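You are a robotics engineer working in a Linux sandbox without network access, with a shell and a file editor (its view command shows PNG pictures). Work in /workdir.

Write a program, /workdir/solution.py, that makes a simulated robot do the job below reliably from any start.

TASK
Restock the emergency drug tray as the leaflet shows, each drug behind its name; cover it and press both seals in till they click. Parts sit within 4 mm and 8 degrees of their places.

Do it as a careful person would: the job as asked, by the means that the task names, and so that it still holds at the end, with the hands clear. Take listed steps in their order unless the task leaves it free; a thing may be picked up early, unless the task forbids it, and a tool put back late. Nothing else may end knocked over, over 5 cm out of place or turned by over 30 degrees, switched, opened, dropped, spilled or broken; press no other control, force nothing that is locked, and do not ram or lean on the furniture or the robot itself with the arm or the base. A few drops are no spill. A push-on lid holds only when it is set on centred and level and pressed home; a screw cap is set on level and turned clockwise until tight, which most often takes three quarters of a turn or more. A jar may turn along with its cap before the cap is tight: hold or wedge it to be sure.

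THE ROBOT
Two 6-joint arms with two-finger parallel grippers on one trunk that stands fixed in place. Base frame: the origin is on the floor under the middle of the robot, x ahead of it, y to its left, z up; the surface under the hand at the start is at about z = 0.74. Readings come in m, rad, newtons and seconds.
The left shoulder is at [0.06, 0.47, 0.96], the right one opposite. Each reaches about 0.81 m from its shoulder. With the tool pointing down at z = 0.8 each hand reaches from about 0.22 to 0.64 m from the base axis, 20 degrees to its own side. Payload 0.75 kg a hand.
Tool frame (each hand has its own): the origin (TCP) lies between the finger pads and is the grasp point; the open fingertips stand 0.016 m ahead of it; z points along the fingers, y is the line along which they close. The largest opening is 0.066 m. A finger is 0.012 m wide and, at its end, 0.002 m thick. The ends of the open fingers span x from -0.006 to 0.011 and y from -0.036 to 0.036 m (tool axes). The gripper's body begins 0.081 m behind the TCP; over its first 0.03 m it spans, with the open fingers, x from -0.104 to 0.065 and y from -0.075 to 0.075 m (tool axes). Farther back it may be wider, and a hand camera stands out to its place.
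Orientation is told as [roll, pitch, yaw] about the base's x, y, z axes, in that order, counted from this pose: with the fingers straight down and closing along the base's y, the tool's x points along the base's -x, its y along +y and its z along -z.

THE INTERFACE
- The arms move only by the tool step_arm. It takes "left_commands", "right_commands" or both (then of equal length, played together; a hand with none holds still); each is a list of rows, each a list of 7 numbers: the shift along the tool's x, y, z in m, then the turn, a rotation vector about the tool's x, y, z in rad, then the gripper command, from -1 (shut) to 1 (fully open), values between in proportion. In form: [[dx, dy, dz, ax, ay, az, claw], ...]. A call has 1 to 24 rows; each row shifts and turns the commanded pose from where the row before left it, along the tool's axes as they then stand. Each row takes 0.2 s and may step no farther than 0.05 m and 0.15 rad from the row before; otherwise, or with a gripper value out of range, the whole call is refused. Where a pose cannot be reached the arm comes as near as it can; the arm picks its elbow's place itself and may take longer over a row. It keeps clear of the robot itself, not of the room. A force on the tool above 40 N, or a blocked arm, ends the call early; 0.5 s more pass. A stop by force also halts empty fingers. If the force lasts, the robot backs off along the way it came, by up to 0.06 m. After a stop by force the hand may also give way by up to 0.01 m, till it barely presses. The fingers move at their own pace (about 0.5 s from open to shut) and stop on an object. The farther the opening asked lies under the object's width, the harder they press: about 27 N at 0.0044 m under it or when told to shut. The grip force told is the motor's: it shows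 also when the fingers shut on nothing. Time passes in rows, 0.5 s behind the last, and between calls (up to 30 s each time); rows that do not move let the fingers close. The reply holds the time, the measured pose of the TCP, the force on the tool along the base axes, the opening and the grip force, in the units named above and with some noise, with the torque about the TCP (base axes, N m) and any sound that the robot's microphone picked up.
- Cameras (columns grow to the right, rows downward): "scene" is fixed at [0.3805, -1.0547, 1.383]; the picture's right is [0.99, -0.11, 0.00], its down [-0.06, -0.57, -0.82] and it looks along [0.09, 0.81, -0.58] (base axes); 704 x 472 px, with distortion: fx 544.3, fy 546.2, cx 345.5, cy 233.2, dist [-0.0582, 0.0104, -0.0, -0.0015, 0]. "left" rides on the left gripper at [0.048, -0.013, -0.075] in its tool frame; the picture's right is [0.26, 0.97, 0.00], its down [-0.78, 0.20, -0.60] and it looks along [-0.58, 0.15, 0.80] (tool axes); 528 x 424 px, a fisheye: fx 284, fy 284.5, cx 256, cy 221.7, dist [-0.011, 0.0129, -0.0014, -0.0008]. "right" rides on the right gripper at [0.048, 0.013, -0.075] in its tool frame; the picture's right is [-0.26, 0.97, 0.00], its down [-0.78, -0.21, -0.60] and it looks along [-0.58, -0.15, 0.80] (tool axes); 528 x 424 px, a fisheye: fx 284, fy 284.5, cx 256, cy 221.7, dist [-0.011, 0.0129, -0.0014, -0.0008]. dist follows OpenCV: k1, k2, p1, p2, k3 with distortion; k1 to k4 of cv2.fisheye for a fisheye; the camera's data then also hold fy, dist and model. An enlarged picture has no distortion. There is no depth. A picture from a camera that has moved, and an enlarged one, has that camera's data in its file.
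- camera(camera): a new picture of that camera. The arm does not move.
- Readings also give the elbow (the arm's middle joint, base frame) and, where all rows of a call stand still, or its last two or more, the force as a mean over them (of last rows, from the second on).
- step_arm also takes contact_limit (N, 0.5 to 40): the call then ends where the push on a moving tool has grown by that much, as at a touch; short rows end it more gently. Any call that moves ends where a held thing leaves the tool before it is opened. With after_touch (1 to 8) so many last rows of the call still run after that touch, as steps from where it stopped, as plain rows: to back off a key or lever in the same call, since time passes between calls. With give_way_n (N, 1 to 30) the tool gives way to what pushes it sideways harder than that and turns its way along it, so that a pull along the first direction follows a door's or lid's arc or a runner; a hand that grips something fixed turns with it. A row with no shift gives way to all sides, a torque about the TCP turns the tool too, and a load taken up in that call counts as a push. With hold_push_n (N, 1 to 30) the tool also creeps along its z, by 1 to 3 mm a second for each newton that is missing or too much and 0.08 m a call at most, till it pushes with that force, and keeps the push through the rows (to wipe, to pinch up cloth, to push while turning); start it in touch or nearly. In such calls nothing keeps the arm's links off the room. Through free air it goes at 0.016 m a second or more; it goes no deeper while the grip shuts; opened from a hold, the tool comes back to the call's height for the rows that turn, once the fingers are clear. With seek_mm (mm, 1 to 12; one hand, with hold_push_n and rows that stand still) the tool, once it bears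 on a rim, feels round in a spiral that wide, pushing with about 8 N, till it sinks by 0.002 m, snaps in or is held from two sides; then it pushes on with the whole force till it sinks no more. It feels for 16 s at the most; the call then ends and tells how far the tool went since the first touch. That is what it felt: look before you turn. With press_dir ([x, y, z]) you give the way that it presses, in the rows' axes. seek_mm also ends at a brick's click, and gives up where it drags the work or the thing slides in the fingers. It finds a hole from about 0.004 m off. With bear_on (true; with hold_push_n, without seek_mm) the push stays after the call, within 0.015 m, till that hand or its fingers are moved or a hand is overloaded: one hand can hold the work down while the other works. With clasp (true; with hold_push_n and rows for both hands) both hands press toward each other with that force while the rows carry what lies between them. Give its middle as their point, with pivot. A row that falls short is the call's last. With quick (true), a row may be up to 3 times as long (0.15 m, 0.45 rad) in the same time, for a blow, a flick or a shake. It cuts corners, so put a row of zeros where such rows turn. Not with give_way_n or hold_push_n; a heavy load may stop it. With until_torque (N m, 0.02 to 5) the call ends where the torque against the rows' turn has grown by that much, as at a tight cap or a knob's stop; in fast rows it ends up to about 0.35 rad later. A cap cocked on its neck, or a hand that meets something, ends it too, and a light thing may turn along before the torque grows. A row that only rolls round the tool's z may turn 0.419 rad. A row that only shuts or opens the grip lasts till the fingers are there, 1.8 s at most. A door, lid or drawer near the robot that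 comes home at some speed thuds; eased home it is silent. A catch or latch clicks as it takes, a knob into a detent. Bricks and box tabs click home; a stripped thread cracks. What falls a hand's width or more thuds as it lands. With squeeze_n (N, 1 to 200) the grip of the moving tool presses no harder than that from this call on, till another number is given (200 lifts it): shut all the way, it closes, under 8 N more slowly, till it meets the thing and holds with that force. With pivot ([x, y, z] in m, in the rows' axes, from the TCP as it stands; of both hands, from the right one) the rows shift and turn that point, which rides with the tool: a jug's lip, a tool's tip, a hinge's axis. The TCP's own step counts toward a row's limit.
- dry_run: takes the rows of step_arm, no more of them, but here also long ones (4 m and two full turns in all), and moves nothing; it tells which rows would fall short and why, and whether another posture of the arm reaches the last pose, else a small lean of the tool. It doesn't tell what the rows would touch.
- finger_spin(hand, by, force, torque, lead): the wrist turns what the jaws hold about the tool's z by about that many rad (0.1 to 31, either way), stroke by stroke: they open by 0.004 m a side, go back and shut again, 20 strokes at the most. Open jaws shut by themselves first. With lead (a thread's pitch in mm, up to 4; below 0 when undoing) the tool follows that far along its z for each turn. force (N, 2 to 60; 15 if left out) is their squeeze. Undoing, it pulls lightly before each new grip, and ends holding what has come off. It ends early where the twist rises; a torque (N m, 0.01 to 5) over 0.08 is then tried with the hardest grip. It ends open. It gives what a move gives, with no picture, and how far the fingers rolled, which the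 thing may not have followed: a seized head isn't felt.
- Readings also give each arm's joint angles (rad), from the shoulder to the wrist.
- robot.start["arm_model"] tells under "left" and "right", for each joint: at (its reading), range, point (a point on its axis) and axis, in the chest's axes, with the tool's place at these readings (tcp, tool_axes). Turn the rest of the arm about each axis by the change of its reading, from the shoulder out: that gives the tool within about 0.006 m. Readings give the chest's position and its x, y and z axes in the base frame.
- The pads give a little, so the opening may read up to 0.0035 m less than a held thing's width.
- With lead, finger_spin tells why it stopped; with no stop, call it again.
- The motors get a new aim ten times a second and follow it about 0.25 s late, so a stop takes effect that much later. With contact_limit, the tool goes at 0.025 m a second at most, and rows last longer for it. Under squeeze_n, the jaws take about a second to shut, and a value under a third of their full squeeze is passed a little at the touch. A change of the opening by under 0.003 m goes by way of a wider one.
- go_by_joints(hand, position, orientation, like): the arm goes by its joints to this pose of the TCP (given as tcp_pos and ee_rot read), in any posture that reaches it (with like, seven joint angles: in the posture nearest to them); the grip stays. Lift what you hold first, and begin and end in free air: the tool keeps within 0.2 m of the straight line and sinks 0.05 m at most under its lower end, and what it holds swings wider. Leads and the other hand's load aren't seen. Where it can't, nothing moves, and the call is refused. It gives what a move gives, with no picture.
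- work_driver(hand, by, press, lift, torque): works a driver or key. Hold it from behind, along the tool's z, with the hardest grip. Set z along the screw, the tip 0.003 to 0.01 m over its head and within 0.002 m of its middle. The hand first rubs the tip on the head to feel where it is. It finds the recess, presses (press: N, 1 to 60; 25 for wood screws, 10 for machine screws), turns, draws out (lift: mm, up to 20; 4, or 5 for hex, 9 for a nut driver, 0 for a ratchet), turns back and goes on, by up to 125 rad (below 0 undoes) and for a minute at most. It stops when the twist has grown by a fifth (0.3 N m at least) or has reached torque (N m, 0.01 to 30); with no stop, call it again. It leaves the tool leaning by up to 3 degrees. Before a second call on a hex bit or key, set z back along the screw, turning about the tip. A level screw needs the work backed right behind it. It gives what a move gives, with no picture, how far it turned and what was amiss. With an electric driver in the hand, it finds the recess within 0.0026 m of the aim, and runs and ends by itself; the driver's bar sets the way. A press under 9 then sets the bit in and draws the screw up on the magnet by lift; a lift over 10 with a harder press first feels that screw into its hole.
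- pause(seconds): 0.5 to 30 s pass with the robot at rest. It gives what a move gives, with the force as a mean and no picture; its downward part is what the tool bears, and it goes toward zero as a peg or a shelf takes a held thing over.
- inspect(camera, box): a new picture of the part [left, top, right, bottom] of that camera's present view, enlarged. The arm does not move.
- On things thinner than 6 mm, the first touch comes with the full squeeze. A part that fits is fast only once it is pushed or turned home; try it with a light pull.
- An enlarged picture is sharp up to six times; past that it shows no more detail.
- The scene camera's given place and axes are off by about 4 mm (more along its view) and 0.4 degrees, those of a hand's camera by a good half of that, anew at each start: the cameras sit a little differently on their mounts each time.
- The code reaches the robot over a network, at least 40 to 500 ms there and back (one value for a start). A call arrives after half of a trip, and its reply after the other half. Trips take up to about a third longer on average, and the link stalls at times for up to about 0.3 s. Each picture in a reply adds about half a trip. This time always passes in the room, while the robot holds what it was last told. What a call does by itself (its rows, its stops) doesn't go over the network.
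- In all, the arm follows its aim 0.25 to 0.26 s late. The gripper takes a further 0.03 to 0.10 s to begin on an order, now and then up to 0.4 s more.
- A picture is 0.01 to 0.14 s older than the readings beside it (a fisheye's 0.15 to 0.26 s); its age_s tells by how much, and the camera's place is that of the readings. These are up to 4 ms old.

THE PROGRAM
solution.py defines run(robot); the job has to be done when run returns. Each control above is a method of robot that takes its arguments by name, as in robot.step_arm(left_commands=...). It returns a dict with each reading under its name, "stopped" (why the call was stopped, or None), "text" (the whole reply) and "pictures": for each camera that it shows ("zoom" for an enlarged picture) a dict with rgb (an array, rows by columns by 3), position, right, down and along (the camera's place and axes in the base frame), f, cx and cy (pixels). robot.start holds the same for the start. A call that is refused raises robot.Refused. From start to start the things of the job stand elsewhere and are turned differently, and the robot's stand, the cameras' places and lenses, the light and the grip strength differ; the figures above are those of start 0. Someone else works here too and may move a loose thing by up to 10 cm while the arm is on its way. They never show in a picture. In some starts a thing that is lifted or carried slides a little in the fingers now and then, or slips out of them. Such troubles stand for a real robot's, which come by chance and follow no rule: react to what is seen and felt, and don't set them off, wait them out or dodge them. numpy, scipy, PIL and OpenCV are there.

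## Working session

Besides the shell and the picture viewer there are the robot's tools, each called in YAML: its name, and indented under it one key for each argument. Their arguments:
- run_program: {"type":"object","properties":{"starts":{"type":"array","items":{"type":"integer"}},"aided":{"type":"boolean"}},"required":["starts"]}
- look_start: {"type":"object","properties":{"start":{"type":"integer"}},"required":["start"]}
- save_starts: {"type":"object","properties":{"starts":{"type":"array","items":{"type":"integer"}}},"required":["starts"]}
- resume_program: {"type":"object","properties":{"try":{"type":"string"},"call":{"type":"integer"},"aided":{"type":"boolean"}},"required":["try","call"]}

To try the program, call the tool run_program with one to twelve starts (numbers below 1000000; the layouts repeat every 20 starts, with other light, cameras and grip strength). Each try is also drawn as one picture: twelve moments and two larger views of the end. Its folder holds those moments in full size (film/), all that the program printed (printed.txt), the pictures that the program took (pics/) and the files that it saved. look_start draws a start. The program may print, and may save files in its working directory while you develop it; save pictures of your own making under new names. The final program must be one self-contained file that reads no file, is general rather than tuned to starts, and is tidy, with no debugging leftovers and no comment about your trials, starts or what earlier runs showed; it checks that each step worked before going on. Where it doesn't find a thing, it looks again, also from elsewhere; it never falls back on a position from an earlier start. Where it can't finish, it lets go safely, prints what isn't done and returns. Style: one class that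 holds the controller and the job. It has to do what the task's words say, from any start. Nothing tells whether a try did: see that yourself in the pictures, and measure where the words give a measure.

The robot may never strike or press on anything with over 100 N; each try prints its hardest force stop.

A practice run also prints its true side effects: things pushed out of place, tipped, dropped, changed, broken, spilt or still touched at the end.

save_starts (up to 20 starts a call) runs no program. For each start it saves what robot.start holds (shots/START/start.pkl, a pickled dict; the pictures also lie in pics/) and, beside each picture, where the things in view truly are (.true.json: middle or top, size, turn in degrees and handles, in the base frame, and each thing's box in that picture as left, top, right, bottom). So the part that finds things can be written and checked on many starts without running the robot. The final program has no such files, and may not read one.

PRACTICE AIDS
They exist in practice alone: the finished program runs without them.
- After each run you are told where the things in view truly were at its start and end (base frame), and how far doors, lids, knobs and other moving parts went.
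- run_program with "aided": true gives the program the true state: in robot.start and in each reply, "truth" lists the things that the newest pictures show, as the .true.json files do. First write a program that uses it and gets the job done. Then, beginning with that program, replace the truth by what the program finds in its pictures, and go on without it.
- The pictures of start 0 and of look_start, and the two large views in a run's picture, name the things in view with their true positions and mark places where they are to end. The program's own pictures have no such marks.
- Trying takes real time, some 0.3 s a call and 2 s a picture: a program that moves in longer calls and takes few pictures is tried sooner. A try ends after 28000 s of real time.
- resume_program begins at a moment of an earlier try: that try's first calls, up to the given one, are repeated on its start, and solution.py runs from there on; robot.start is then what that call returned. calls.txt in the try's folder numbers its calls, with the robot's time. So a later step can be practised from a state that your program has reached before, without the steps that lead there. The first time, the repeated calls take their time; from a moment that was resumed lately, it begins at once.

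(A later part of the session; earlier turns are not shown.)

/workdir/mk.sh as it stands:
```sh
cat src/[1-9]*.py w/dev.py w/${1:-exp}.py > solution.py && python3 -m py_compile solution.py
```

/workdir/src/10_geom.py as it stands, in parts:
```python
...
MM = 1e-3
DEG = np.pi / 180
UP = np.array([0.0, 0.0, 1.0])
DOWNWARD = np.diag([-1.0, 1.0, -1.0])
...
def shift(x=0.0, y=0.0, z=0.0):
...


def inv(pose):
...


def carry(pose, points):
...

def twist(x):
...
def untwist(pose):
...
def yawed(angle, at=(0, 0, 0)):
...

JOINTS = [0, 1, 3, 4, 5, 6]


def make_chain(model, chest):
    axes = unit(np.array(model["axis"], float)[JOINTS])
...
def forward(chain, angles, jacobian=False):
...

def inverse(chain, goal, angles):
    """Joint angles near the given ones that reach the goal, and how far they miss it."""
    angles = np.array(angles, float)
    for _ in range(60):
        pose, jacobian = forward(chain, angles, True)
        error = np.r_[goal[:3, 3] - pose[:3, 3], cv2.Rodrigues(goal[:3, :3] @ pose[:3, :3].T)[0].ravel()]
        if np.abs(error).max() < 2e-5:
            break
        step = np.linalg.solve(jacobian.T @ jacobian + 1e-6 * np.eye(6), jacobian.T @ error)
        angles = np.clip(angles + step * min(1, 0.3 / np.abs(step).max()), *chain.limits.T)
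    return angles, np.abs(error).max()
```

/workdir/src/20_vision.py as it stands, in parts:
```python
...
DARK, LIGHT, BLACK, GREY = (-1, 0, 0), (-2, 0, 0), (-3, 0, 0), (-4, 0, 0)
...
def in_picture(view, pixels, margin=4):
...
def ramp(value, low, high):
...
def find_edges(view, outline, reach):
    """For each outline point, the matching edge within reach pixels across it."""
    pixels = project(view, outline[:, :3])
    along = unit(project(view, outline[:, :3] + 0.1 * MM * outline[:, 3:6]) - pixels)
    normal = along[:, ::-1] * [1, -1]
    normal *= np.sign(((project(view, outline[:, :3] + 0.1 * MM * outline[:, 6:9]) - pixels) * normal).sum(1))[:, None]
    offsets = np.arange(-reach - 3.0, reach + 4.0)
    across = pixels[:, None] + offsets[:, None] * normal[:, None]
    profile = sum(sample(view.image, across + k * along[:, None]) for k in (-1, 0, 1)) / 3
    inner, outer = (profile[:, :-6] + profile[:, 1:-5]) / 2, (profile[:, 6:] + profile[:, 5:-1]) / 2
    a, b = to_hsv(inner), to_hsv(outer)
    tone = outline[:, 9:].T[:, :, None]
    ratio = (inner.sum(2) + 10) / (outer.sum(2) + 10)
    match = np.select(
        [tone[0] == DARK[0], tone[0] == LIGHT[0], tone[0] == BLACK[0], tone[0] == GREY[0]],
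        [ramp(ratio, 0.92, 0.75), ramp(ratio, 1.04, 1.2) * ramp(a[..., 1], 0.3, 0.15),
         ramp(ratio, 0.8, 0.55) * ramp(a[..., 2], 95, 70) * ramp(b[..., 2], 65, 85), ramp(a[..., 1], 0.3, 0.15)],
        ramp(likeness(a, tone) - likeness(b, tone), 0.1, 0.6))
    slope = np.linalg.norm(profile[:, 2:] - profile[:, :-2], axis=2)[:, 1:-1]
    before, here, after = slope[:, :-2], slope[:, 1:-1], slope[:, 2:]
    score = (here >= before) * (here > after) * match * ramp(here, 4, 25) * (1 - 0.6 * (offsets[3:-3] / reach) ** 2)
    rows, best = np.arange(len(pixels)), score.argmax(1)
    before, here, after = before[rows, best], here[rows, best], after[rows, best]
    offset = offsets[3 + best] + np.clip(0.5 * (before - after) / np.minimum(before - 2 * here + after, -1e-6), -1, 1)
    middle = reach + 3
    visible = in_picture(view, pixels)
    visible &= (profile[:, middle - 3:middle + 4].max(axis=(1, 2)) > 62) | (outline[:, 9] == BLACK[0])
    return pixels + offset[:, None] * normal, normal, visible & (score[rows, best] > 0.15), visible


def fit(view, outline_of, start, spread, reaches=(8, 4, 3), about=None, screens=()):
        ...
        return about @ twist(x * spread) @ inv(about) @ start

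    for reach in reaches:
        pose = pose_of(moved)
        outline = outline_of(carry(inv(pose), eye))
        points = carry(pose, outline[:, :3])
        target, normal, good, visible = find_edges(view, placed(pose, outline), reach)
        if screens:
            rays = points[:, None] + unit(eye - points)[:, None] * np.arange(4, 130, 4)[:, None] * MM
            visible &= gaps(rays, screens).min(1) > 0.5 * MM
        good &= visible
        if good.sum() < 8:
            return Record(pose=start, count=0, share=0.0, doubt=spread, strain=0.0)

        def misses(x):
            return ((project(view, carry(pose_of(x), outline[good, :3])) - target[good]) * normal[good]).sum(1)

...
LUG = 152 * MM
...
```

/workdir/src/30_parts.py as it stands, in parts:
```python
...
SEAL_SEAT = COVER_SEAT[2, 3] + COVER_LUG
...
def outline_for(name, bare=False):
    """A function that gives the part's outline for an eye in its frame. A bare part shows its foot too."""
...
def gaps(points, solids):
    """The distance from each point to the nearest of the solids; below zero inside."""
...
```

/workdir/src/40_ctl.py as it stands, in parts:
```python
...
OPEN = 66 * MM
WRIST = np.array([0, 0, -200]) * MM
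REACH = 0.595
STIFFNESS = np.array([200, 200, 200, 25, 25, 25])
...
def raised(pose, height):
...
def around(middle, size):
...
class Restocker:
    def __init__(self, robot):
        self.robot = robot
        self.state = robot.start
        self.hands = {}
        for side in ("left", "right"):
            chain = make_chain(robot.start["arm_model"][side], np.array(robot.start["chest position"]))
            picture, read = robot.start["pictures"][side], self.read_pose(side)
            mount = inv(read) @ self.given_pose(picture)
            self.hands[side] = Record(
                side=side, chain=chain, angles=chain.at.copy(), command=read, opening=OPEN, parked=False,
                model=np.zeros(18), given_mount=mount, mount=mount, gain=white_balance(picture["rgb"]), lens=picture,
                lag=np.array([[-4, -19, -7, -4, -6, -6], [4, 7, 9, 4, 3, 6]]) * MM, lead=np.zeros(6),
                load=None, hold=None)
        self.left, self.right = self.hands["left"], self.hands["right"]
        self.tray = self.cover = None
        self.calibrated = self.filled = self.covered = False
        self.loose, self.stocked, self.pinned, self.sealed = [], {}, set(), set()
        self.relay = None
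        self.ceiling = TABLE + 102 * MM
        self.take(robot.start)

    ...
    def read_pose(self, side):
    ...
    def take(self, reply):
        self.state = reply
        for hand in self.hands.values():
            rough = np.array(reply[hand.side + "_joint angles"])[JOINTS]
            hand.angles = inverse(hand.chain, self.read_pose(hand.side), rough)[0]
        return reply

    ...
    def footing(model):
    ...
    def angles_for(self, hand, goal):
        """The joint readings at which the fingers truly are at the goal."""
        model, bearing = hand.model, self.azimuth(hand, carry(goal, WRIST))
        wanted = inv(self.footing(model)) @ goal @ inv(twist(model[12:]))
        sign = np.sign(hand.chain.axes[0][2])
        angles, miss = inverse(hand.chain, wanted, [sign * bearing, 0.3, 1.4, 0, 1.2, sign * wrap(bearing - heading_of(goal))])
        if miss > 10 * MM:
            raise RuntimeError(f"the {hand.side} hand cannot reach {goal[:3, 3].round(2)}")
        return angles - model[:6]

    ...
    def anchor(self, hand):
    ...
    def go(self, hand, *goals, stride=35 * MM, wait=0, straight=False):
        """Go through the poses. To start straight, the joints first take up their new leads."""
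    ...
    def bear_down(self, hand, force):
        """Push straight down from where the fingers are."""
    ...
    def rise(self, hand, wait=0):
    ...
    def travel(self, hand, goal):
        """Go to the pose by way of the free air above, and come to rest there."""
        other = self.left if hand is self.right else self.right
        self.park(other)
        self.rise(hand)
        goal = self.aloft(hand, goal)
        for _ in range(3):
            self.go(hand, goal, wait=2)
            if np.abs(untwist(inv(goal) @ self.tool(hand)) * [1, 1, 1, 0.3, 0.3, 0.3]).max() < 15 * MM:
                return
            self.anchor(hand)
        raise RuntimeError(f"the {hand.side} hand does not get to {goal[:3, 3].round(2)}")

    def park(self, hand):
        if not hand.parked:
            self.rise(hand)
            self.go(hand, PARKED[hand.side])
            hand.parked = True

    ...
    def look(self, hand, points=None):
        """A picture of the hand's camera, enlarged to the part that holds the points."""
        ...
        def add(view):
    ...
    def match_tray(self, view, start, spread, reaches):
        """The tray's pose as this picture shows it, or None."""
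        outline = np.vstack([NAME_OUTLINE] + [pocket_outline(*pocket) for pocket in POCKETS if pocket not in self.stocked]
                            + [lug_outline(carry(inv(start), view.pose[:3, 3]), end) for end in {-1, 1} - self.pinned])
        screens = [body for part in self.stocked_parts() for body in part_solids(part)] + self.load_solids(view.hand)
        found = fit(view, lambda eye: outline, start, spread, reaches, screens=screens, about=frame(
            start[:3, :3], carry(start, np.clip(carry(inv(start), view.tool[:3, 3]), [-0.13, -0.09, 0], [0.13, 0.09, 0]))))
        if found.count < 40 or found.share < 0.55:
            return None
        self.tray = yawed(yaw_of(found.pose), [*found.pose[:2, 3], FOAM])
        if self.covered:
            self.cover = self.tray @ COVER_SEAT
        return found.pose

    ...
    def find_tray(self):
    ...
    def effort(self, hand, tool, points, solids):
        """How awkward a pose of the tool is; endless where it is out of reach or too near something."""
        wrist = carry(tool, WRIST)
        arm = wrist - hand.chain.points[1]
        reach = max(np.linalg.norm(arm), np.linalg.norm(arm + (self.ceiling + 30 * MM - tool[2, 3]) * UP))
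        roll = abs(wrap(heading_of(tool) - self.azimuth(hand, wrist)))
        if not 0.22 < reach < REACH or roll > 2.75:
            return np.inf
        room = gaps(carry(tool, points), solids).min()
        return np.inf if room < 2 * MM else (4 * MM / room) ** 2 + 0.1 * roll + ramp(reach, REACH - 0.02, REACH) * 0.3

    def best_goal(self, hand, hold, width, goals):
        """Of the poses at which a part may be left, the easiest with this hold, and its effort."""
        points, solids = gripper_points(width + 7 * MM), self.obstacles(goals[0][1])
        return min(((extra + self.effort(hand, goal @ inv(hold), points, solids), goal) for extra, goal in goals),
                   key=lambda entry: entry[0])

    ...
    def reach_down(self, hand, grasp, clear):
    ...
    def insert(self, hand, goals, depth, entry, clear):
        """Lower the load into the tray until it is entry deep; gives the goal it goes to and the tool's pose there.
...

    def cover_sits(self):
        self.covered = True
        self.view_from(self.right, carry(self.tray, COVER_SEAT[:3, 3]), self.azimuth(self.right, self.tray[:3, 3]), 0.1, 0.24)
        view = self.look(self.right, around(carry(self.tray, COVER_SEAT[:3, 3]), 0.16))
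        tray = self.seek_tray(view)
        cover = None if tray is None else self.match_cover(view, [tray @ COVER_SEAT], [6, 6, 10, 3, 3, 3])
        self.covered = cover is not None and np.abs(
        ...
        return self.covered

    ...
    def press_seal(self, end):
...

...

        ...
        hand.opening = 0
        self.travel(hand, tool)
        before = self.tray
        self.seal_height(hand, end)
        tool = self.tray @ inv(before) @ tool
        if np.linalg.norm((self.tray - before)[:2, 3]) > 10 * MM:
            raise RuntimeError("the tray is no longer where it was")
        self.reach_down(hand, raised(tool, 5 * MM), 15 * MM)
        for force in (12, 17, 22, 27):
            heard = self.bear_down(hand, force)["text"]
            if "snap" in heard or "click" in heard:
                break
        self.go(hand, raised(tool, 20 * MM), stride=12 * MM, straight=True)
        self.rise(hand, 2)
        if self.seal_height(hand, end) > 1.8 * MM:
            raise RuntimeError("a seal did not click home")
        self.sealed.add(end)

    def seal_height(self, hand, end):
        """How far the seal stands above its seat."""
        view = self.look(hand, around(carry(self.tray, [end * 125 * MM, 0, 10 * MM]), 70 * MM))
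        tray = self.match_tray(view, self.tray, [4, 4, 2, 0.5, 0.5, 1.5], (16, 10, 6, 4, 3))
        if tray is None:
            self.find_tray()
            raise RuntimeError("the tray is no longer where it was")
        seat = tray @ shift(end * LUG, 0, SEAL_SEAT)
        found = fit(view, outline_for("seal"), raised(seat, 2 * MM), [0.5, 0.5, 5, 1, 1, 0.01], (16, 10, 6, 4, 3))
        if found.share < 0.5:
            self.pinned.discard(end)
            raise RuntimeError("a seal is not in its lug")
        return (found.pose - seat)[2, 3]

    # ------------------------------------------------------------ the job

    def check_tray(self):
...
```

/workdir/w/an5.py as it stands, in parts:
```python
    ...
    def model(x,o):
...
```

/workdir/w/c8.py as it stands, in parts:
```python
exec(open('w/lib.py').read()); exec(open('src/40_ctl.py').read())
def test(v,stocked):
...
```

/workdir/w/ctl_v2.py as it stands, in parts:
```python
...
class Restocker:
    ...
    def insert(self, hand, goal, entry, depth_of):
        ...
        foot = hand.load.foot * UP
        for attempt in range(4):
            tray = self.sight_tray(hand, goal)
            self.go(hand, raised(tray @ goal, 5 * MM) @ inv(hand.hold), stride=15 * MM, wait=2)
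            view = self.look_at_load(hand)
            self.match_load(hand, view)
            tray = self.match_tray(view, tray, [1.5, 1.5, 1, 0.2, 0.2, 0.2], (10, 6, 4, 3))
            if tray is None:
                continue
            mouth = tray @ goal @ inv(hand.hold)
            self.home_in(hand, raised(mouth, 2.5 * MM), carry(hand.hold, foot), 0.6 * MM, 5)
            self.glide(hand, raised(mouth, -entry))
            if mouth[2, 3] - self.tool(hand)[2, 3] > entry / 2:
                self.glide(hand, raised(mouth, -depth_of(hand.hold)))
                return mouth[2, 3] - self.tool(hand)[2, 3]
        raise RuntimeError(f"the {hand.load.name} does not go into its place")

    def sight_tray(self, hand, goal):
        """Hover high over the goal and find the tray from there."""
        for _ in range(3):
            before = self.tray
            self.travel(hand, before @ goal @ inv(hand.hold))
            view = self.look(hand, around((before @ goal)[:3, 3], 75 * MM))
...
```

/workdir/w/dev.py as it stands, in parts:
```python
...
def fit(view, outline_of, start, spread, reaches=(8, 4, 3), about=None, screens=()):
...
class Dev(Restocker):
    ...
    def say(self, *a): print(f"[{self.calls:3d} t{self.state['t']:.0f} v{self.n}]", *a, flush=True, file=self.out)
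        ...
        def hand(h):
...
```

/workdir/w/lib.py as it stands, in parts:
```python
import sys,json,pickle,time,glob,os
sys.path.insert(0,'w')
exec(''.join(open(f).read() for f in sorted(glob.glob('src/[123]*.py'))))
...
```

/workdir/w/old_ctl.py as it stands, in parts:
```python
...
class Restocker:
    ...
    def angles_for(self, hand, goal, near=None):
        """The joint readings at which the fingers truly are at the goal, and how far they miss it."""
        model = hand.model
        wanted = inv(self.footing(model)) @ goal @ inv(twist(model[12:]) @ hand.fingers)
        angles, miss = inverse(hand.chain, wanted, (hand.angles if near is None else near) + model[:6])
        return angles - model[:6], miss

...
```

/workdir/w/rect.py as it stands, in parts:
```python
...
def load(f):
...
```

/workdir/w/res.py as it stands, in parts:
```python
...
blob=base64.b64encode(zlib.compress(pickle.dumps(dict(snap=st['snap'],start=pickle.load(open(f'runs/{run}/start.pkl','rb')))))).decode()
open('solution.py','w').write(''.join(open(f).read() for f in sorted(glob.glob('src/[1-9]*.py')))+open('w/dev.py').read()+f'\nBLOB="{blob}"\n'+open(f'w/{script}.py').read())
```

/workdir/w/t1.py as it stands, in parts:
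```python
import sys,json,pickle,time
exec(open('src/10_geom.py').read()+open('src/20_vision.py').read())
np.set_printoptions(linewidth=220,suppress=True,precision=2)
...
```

```bash
cd /workdir; cat > w/ed.py <<'E'
class F:
    def __init__(s,name): s.n='/workdir/'+name; s.s=open(s.n).read()
    def rep(s,a,b):
        assert s.s.count(a)==1,(s.s.count(a),a); s.s=s.s.replace(a,b); return s
    def cut(s,a,b,new):
        i=s.s.index(a); j=s.s.index(b,i) if b else len(s.s); s.s=s.s[:i]+new+s.s[j:]; return s
    def save(s): open(s.n,'w').write(s.s)
E
python3 - <<'E'
exec(open('/workdir/w/ed.py').read())
f=F('src/10_geom.py')
f.rep("JOINTS = [0, 1, 3, 4, 5, 6]\n","JOINTS = [0, 1, 3, 4, 5, 6]\nWRIST = np.array([0, 0, -200]) * MM\nUPPER_ARM, FOREARM, CRANK = 305.8 * MM, 300 * MM, 11.2 * DEG\n")
f.rep("def inverse(chain, goal, angles):",'''def posture(chain, tool):
    """The joint angles, with the elbow up and the wrist bent down, that bring the tool to this pose."""
    arm = carry(tool, WRIST) - chain.points[1]
    reach, bearing = np.linalg.norm(arm), np.arctan2(arm[1], arm[0])
    slope = np.arccos(arm[2] / reach)
    upper, fore = (np.arccos(np.clip((a * a + reach * reach - b * b) / (2 * a * reach), -1, 1))
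                   for a, b in ((UPPER_ARM, FOREARM), (FOREARM, UPPER_ARM)))
    wrist = (yawed(bearing) @ twist([0, 0, 0, 0, slope + fore, 0]))[:3, :3].T @ tool[:3, :3]
    sign = np.sign(chain.axes[0][2])
    return np.array([sign * bearing, slope - upper - CRANK, upper + fore + CRANK, sign * np.arctan2(wrist[1, 2], wrist[0, 2]),
                     np.arccos(np.clip(wrist[2, 2], -1, 1)), sign * np.arctan2(wrist[2, 1], -wrist[2, 0])])


def inverse(chain, goal, angles):''')
f.save()
f=F('src/20_vision.py')
f.rep('''    visible = in_picture(view, pixels)
    visible &= (profile[:, middle - 3:middle + 4].max(axis=(1, 2)) > 62) | (outline[:, 9] == BLACK[0])
''','''    near = profile[:, middle - 3:middle + 4]
    in_glare, behind_finger = near.min(axis=(1, 2)) > 228, (near.max(axis=(1, 2)) < 62) & (outline[:, 9] != BLACK[0])
    visible = in_picture(view, pixels) & ~in_glare & ~behind_finger
''').rep("np.arange(4, 130, 4)","np.arange(4, 200, 4)").save()
f=F('src/40_ctl.py')
f.rep("WRIST = np.array([0, 0, -200]) * MM\n","")
f.cut("        model, bearing = hand.model, self.azimuth","        if miss > 10","""        model = hand.model
        wanted = inv(self.footing(model)) @ goal @ inv(twist(model[12:]))
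        angles, miss = inverse(hand.chain, wanted, posture(hand.chain, wanted))
""")
f.cut("        for _ in range(3):\n            self.go(hand, goal, wait=2)","    def park",'''        for attempt in range(4):
            if attempt > 1 or np.abs(self.angles_for(hand, goal) - hand.angles)[3:].max() > 2.6:
                self.swing(hand, goal)
            self.go(hand, goal, wait=2)
            if np.abs(untwist(inv(goal) @ self.tool(hand)) * [1, 1, 1, 0.3, 0.3, 0.3]).max() < 15 * MM:
                return
            self.anchor(hand)
        raise RuntimeError(f"the {hand.side} hand does not get to {goal[:3, 3].round(2)}")

    def swing(self, hand, goal):
        """Change the arm's posture by its joints, well above everything."""
        tool = self.tool(hand)
        self.go(hand, raised(tool, max(5 * MM, self.ceiling + 90 * MM - tool[2, 3])))
        angles = self.angles_for(hand, raised(goal, max(0.0, self.ceiling + 90 * MM - goal[2, 3])))
        pose = forward(hand.chain, angles)
        turn = Rotation.from_matrix(pose[:3, :3] @ DOWNWARD).as_euler("xyz")
        self.take(self.robot.go_by_joints(hand=hand.side, position=pose[:3, 3].tolist(), orientation=turn.tolist(),
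                                          like=np.insert(angles, 2, 0).tolist()))
        hand.command = self.read_pose(hand.side)

''')
f.rep("        if found.count < 40 or found.share < 0.55:","        if found.count < 40 or found.share < 0.55 - 0.2 * ramp(found.count, 60, 120):")
f.cut("        wrist = carry(tool, WRIST)\n        arm","    def best_goal",'''        arm = carry(tool, WRIST) - hand.chain.points[1]
        reach = max(np.linalg.norm(arm), np.linalg.norm(arm + (self.ceiling + 30 * MM - tool[2, 3]) * UP))
        if not 0.22 < reach < REACH:
            return np.inf
        shoulder, _, swivel, bend, roll = np.abs(posture(hand.chain, tool)[1:])
        if shoulder > 1.17 or swivel > 2 or not 0.22 < bend < 2.05 or roll > 2.8:
            return np.inf
        room = gaps(carry(tool, points), solids).min()
        strain = 0.1 * roll + 0.3 * ramp(reach, REACH - 0.02, REACH) + 0.3 * ramp(bend, 0.45, 0.22)
        return np.inf if room < 2 * MM else (4 * MM / room) ** 2 + strain

''')
f.cut("        before = self.tray\n        self.seal_height","    # ------------------------------------------------------------ the job",'''        before = self.tray
        self.check_seal(hand, end)
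        if np.linalg.norm((self.tray - before)[:2, 3]) > 10 * MM:
            raise RuntimeError("the tray is no longer where it was")
        tool = self.tray @ inv(before) @ tool
        self.clicked = False
        self.reach_down(hand, raised(tool, 5 * MM), 15 * MM)
        for force in (12, 16, 20):
            if not self.clicked:
                self.bear_down(hand, force)
        miss = (self.tool(hand) - tool)[:3, 3]
        self.go(hand, raised(tool, 20 * MM), stride=12 * MM, straight=True)
        self.rise(hand, 2)
        self.check_seal(hand, end)
        was_home = abs(miss[2]) < 1.5 * MM and np.linalg.norm(miss) < 6 * MM
        if not (self.clicked or was_home):
            raise RuntimeError("a seal did not click home")
        self.sealed.add(end)

    def check_seal(self, hand, end):
        """See that the seal stands in its lug."""
        view = self.look(hand, around(carry(self.tray, [end * 125 * MM, 0, 10 * MM]), 70 * MM))
        tray = self.match_tray(view, self.tray, [4, 4, 2, 0.5, 0.5, 1.5], (16, 10, 6, 4, 3))
        if tray is None:
            self.find_tray()
            raise RuntimeError("the tray is no longer where it was")
        seat = tray @ shift(end * LUG, 0, SEAL_SEAT + 2 * MM)
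        if fit(view, outline_for("seal"), seat, [0.5, 0.5, 5, 1, 1, 0.01], (16, 10, 6, 4, 3)).share < 0.5:
            self.pinned.discard(end)
            raise RuntimeError("a seal is not in its lug")

''')
f.rep("        self.state = reply\n        for hand","        self.state = reply\n        self.clicked |= any(\"heard\" in row and (\"snap\" in row or \"click\" in row) for row in reply.get(\"text\", \"\").splitlines())\n        for hand")
f.rep("self.calibrated = self.filled = self.covered = False","self.calibrated = self.filled = self.covered = self.clicked = False")
f.save()
f=F('w/dev.py'); f.rep("def seal_height(self, hand, end):\n        try: r = super().seal_height(hand, end)","def check_seal(self, hand, end):\n        try: r = super().check_seal(hand, end)")
f.rep("    def cover_sits(self):","    def swing(self, hand, goal):\n        q = hand.angles; super().swing(hand, goal); self.say('swing', hand.side, q, hand.angles)\n    def cover_sits(self):").save()
E
python3 - <<'E'
exec(open('/workdir/w/lib.py').read().replace("sys.path.insert(0,'w')","os.chdir('/workdir');sys.path.insert(0,'w')"))
st=pickle.load(open('shots/3/start.pkl','rb')); rng=np.random.default_rng(0)
for side in ('left','right'):
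    c=make_chain(st['arm_model'][side],np.array(st['chest position'])); e=0
    for k in range(200):
        q=rng.uniform([-1.5,-.3,.6,-2,.2,-2.9],[1.5,1.1,2.2,2,2,2.9]); e=max(e,abs(posture(c,forward(c,q))-q).max())
    print(side,e)
E
cat > w/plan.py.new <<'E'
E
rm w/plan.py.new; cat w/plan.py
```

```text
left 0.007883905539066705
right 0.012363417674167154
exec(open('solution.py').read())
import json
class Rb: pass
for s in range(20):
    r=Rb(); r.start=pickle.load(open(f'shots/{s}/start.pkl','rb')); d=Restocker(r)
    T=json.load(open(__import__('glob').glob(f'shots/{s}/pics/*scene.true.json')[0])); T=T if isinstance(T,list) else T.get('things',T)
    t=[x for x in T if 'tray' in x['name']][0]
    d.tray=yawed(t['yaw']*DEG,[*t['centre'][:2],FOAM]); d.cover=d.tray@COVER_SEAT; d.covered=True; d.ceiling=FOAM+.105
    d.loose=[Record(name='seal',pose=yawed(-np.pi/2,[x,-.023,.769])) for x in (.5,.568)]; o=f'{s} {mm(d.tray[:2,3])} {yaw_of(d.tray)/DEG:.0f}'
    for end in (-1,1):
        g=d.on_tray(d.spun(shift(end*LUG,0,SEAL_SEAT+8*MM),0)); c,h,p=d.best_pick('seal',g)
        if np.isfinite(c):
            hold=d.best_hold(h,p,g)[1]; G=d.best_goal(h,hold,.016,g)[1]@inv(hold); o+=f' | {h.side} c{c:.2f} x{p.pose[0,3]} tilt{np.arccos(-G[2,2]):.2f} head{heading_of(G)/DEG:.0f} q{d.angles_for(h,G).round(1)}'; d.loose=[q for q in d.loose if q is not p]
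        else: o+=' | none'
    print(o)
```

```bash
cd /workdir; python3 - <<'E'
exec(open('/workdir/w/ed.py').read())
F('src/40_ctl.py').rep("            if attempt > 1 or np.abs(self.angles_for(hand, goal) - hand.angles)[3:].max() > 2.6:\n","            if attempt > 1 or hand.angles[4] < 0 or abs(self.angles_for(hand, goal) - hand.angles)[3] > 2.6:\n").save()
E
sh mk.sh full; time python3 w/plan.py; rm -f out.txt
```

```text
0 [ 503. -254.] -98 | left c2.06 x0.5 tilt0.82 head-58 q[ 0.9  1.1  0.7  0.2  0.5 -0.3] | right c1.35 x0.568 tilt0.67 head82 q[-0.2  0.5  1.9  0.9  1.  -2.2]
1 [ 475. -274.] -87 | right c0.75 x0.5 tilt0.38 head-77 q[ 0.8  1.   0.8 -0.3  1.5  2.2] | right c1.01 x0.568 tilt0.60 head93 q[-0.2  0.6  1.7  0.7  1.1 -2.2]
2 [ 499. -261.] -90 | left c1.56 x0.568 tilt0.75 head-60 q[ 0.9  1.1  0.7  0.2  0.6 -0.3] | right c0.42 x0.5 tilt0.38 head90 q[-0.   0.5  1.7  0.5  1.  -1.9]
3 [ 459. -256.] -94 | left c1.23 x0.5 tilt0.67 head-74 q[ 0.9  1.1  0.7  0.4  0.7 -0.6] | right c1.26 x0.568 tilt0.60 head86 q[-0.1  0.5  2.   0.8  0.9 -2.2]
4 [ 479. -244.] -88 | left c1.04 x0.5 tilt0.67 head-68 q[ 0.9  1.   0.9  0.3  0.6 -0.5] | right c1.39 x0.568 tilt0.67 head92 q[-0.1  0.6  1.7  0.8  1.1 -2.2]
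5 [ 447. -264.] -76 | right c0.47 x0.5 tilt0.38 head-76 q[ 0.9  0.8  1.1 -0.3  1.4  2.3] | right c0.88 x0.568 tilt0.52 head104 q[-0.1  0.6  1.7  0.5  1.1 -2.2]
6 [ 460. -252.] -90 | left c0.98 x0.5 tilt0.60 head-70 q[ 0.9  1.1  0.7  0.3  0.8 -0.4] | right c1.32 x0.568 tilt0.67 head90 q[-0.2  0.5  1.9  0.8  1.  -2.3]
7 [ 464. -252.] -88 | left c0.95 x0.5 tilt0.60 head-68 q[ 0.9  1.1  0.8  0.2  0.7 -0.4] | right c1.32 x0.568 tilt0.67 head92 q[-0.2  0.6  1.8  0.8  1.1 -2.2]
8 [ 452. -270.] -92 | right c0.78 x0.5 tilt0.38 head-82 q[ 0.8  1.   0.8 -0.3  1.6  2.3] | right c0.99 x0.568 tilt0.53 head88 q[-0.1  0.4  1.9  0.7  0.9 -2.1]
9 [ 453. -245.] -92 | left c0.91 x0.5 tilt0.60 head-72 q[ 0.9  1.   0.8  0.3  0.8 -0.5] | right c1.37 x0.568 tilt0.67 head88 q[-0.1  0.5  1.9  0.8  1.  -2.3]
10 [ 487. -281.] -88 | right c0.93 x0.5 tilt0.45 head-68 q[ 0.8  1.   0.8 -0.4  1.5  2.1] | right c0.89 x0.568 tilt0.60 head92 q[-0.2  0.6  1.7  0.7  1.1 -2.2]
11 [ 502. -246.] -89 | left c1.36 x0.5 tilt0.68 head-59 q[ 0.9  1.1  0.7  0.1  0.7 -0.2] | right c1.35 x0.568 tilt0.68 head91 q[-0.1  0.6  1.7  0.8  1.1 -2.2]
12 [ 472. -243.] -90 | left c1.04 x0.5 tilt0.67 head-70 q[ 0.9  1.   0.9  0.4  0.6 -0.6] | right c1.41 x0.568 tilt0.67 head90 q[-0.1  0.6  1.8  0.8  1.  -2.2]
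13 [ 463. -279.] -87 | right c0.57 x0.5 tilt0.38 head-77 q[ 0.8  0.9  1.  -0.3  1.5  2.2] | right c0.92 x0.568 tilt0.60 head93 q[-0.2  0.5  1.8  0.7  1.1 -2.2]
14 [ 503. -275.] -90 | right c1.66 x0.5 tilt0.67 head-50 q[ 0.9  1.   0.9 -0.7  1.4  1.9] | right c0.94 x0.568 tilt0.60 head90 q[-0.2  0.6  1.7  0.7  1.1 -2.1]
15 [ 442. -251.] -90 | left c0.80 x0.5 tilt0.60 head-70 q[ 0.9  1.   0.9  0.3  0.7 -0.4] | right c1.33 x0.568 tilt0.67 head90 q[-0.2  0.5  2.   0.8  1.  -2.3]
16 [ 483. -240.] -87 | left c0.95 x0.5 tilt0.60 head-67 q[ 0.9  1.1  0.8  0.2  0.8 -0.4] | right c1.51 x0.568 tilt0.67 head93 q[-0.1  0.6  1.7  0.8  1.1 -2.2]
17 [ 502. -243.] -95 | left c1.58 x0.568 tilt0.75 head-65 q[ 0.8  1.1  0.7  0.4  0.6 -0.5] | right c0.49 x0.5 tilt0.38 head85 q[ 0.   0.5  1.8  0.5  0.9 -1.8]
18 [ 480. -244.] -91 | left c1.17 x0.5 tilt0.68 head-71 q[ 0.9  1.1  0.8  0.4  0.7 -0.6] | right c1.39 x0.568 tilt0.68 head89 q[-0.1  0.6  1.8  0.8  1.  -2.2]
19 [ 467. -269.] -89 | right c0.81 x0.5 tilt0.38 head-79 q[ 0.8  1.   0.8 -0.3  1.6  2.2] | right c1.06 x0.568 tilt0.60 head91 q[-0.2  0.5  1.8  0.7  1.  -2.2]
real	0m38.522s
user	0m38.131s
sys	0m0.184s
```

```bash
cd /workdir && ls && ls src w runs | head -150 && wc -l src/*.py
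```

```text
__pycache__
mk.sh
pics
runs
shots
solution.py
src
start0
w
runs:
002_start0
003_start0
004_start0
005_start0
005_start1
005_start2
006_start0
007_start0
008_start0
009_start0
010_start0
010_start1
011_start0
012_start0
012_start1
013_start1
014_start0
015_start3
015_start4
015_start5
015_start6
016_start0
016_start1
016_start7
017_start27
017_start28
017_start29
017_start30
017_start31
017_start32
017_start33
017_start34
018_start35
018_start36
018_start37
018_start38
018_start39
018_start40
018_start41
018_start42
018_start43
018_start44
018_start45
018_start46

src:
10_geom.py
20_vision.py
30_parts.py
40_ctl.py

w:
a.png
a7.py
a8.py
a9.py
an1.py
an2.py
an3.py
an4.py
an5.py
an6.py
b.png
b2.py
base.py
bias.py
c.png
c1.py
c2.py
c3.py
c4.py
c5.py
c6.py
c7.py
c8.py
c9.py
ctl_v2.py
dev.py
ed.py
exp.py
exp2.py
exp3.py
exp4.py
full.py
gl.py
ins.py
kin.py
lagfit.py
lg.py
lib.py
m1.py
m2.py
m3.py
m4.py
m5.py
m6.py
m7.py
m8.py
m9.py
mont.py
old_ctl.py
plan.py
rect.py
res.py
scenes0.png
scenes12.png
scenes16.png
scenes4.png
scenes8.png
sd.py
sum.sh
t1.py
t2.py
t3.py
tmp.py
tr.py
vis.py
  120 src/10_geom.py
  307 src/20_vision.py
  189 src/30_parts.py
  843 src/40_ctl.py
 1459 total
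```

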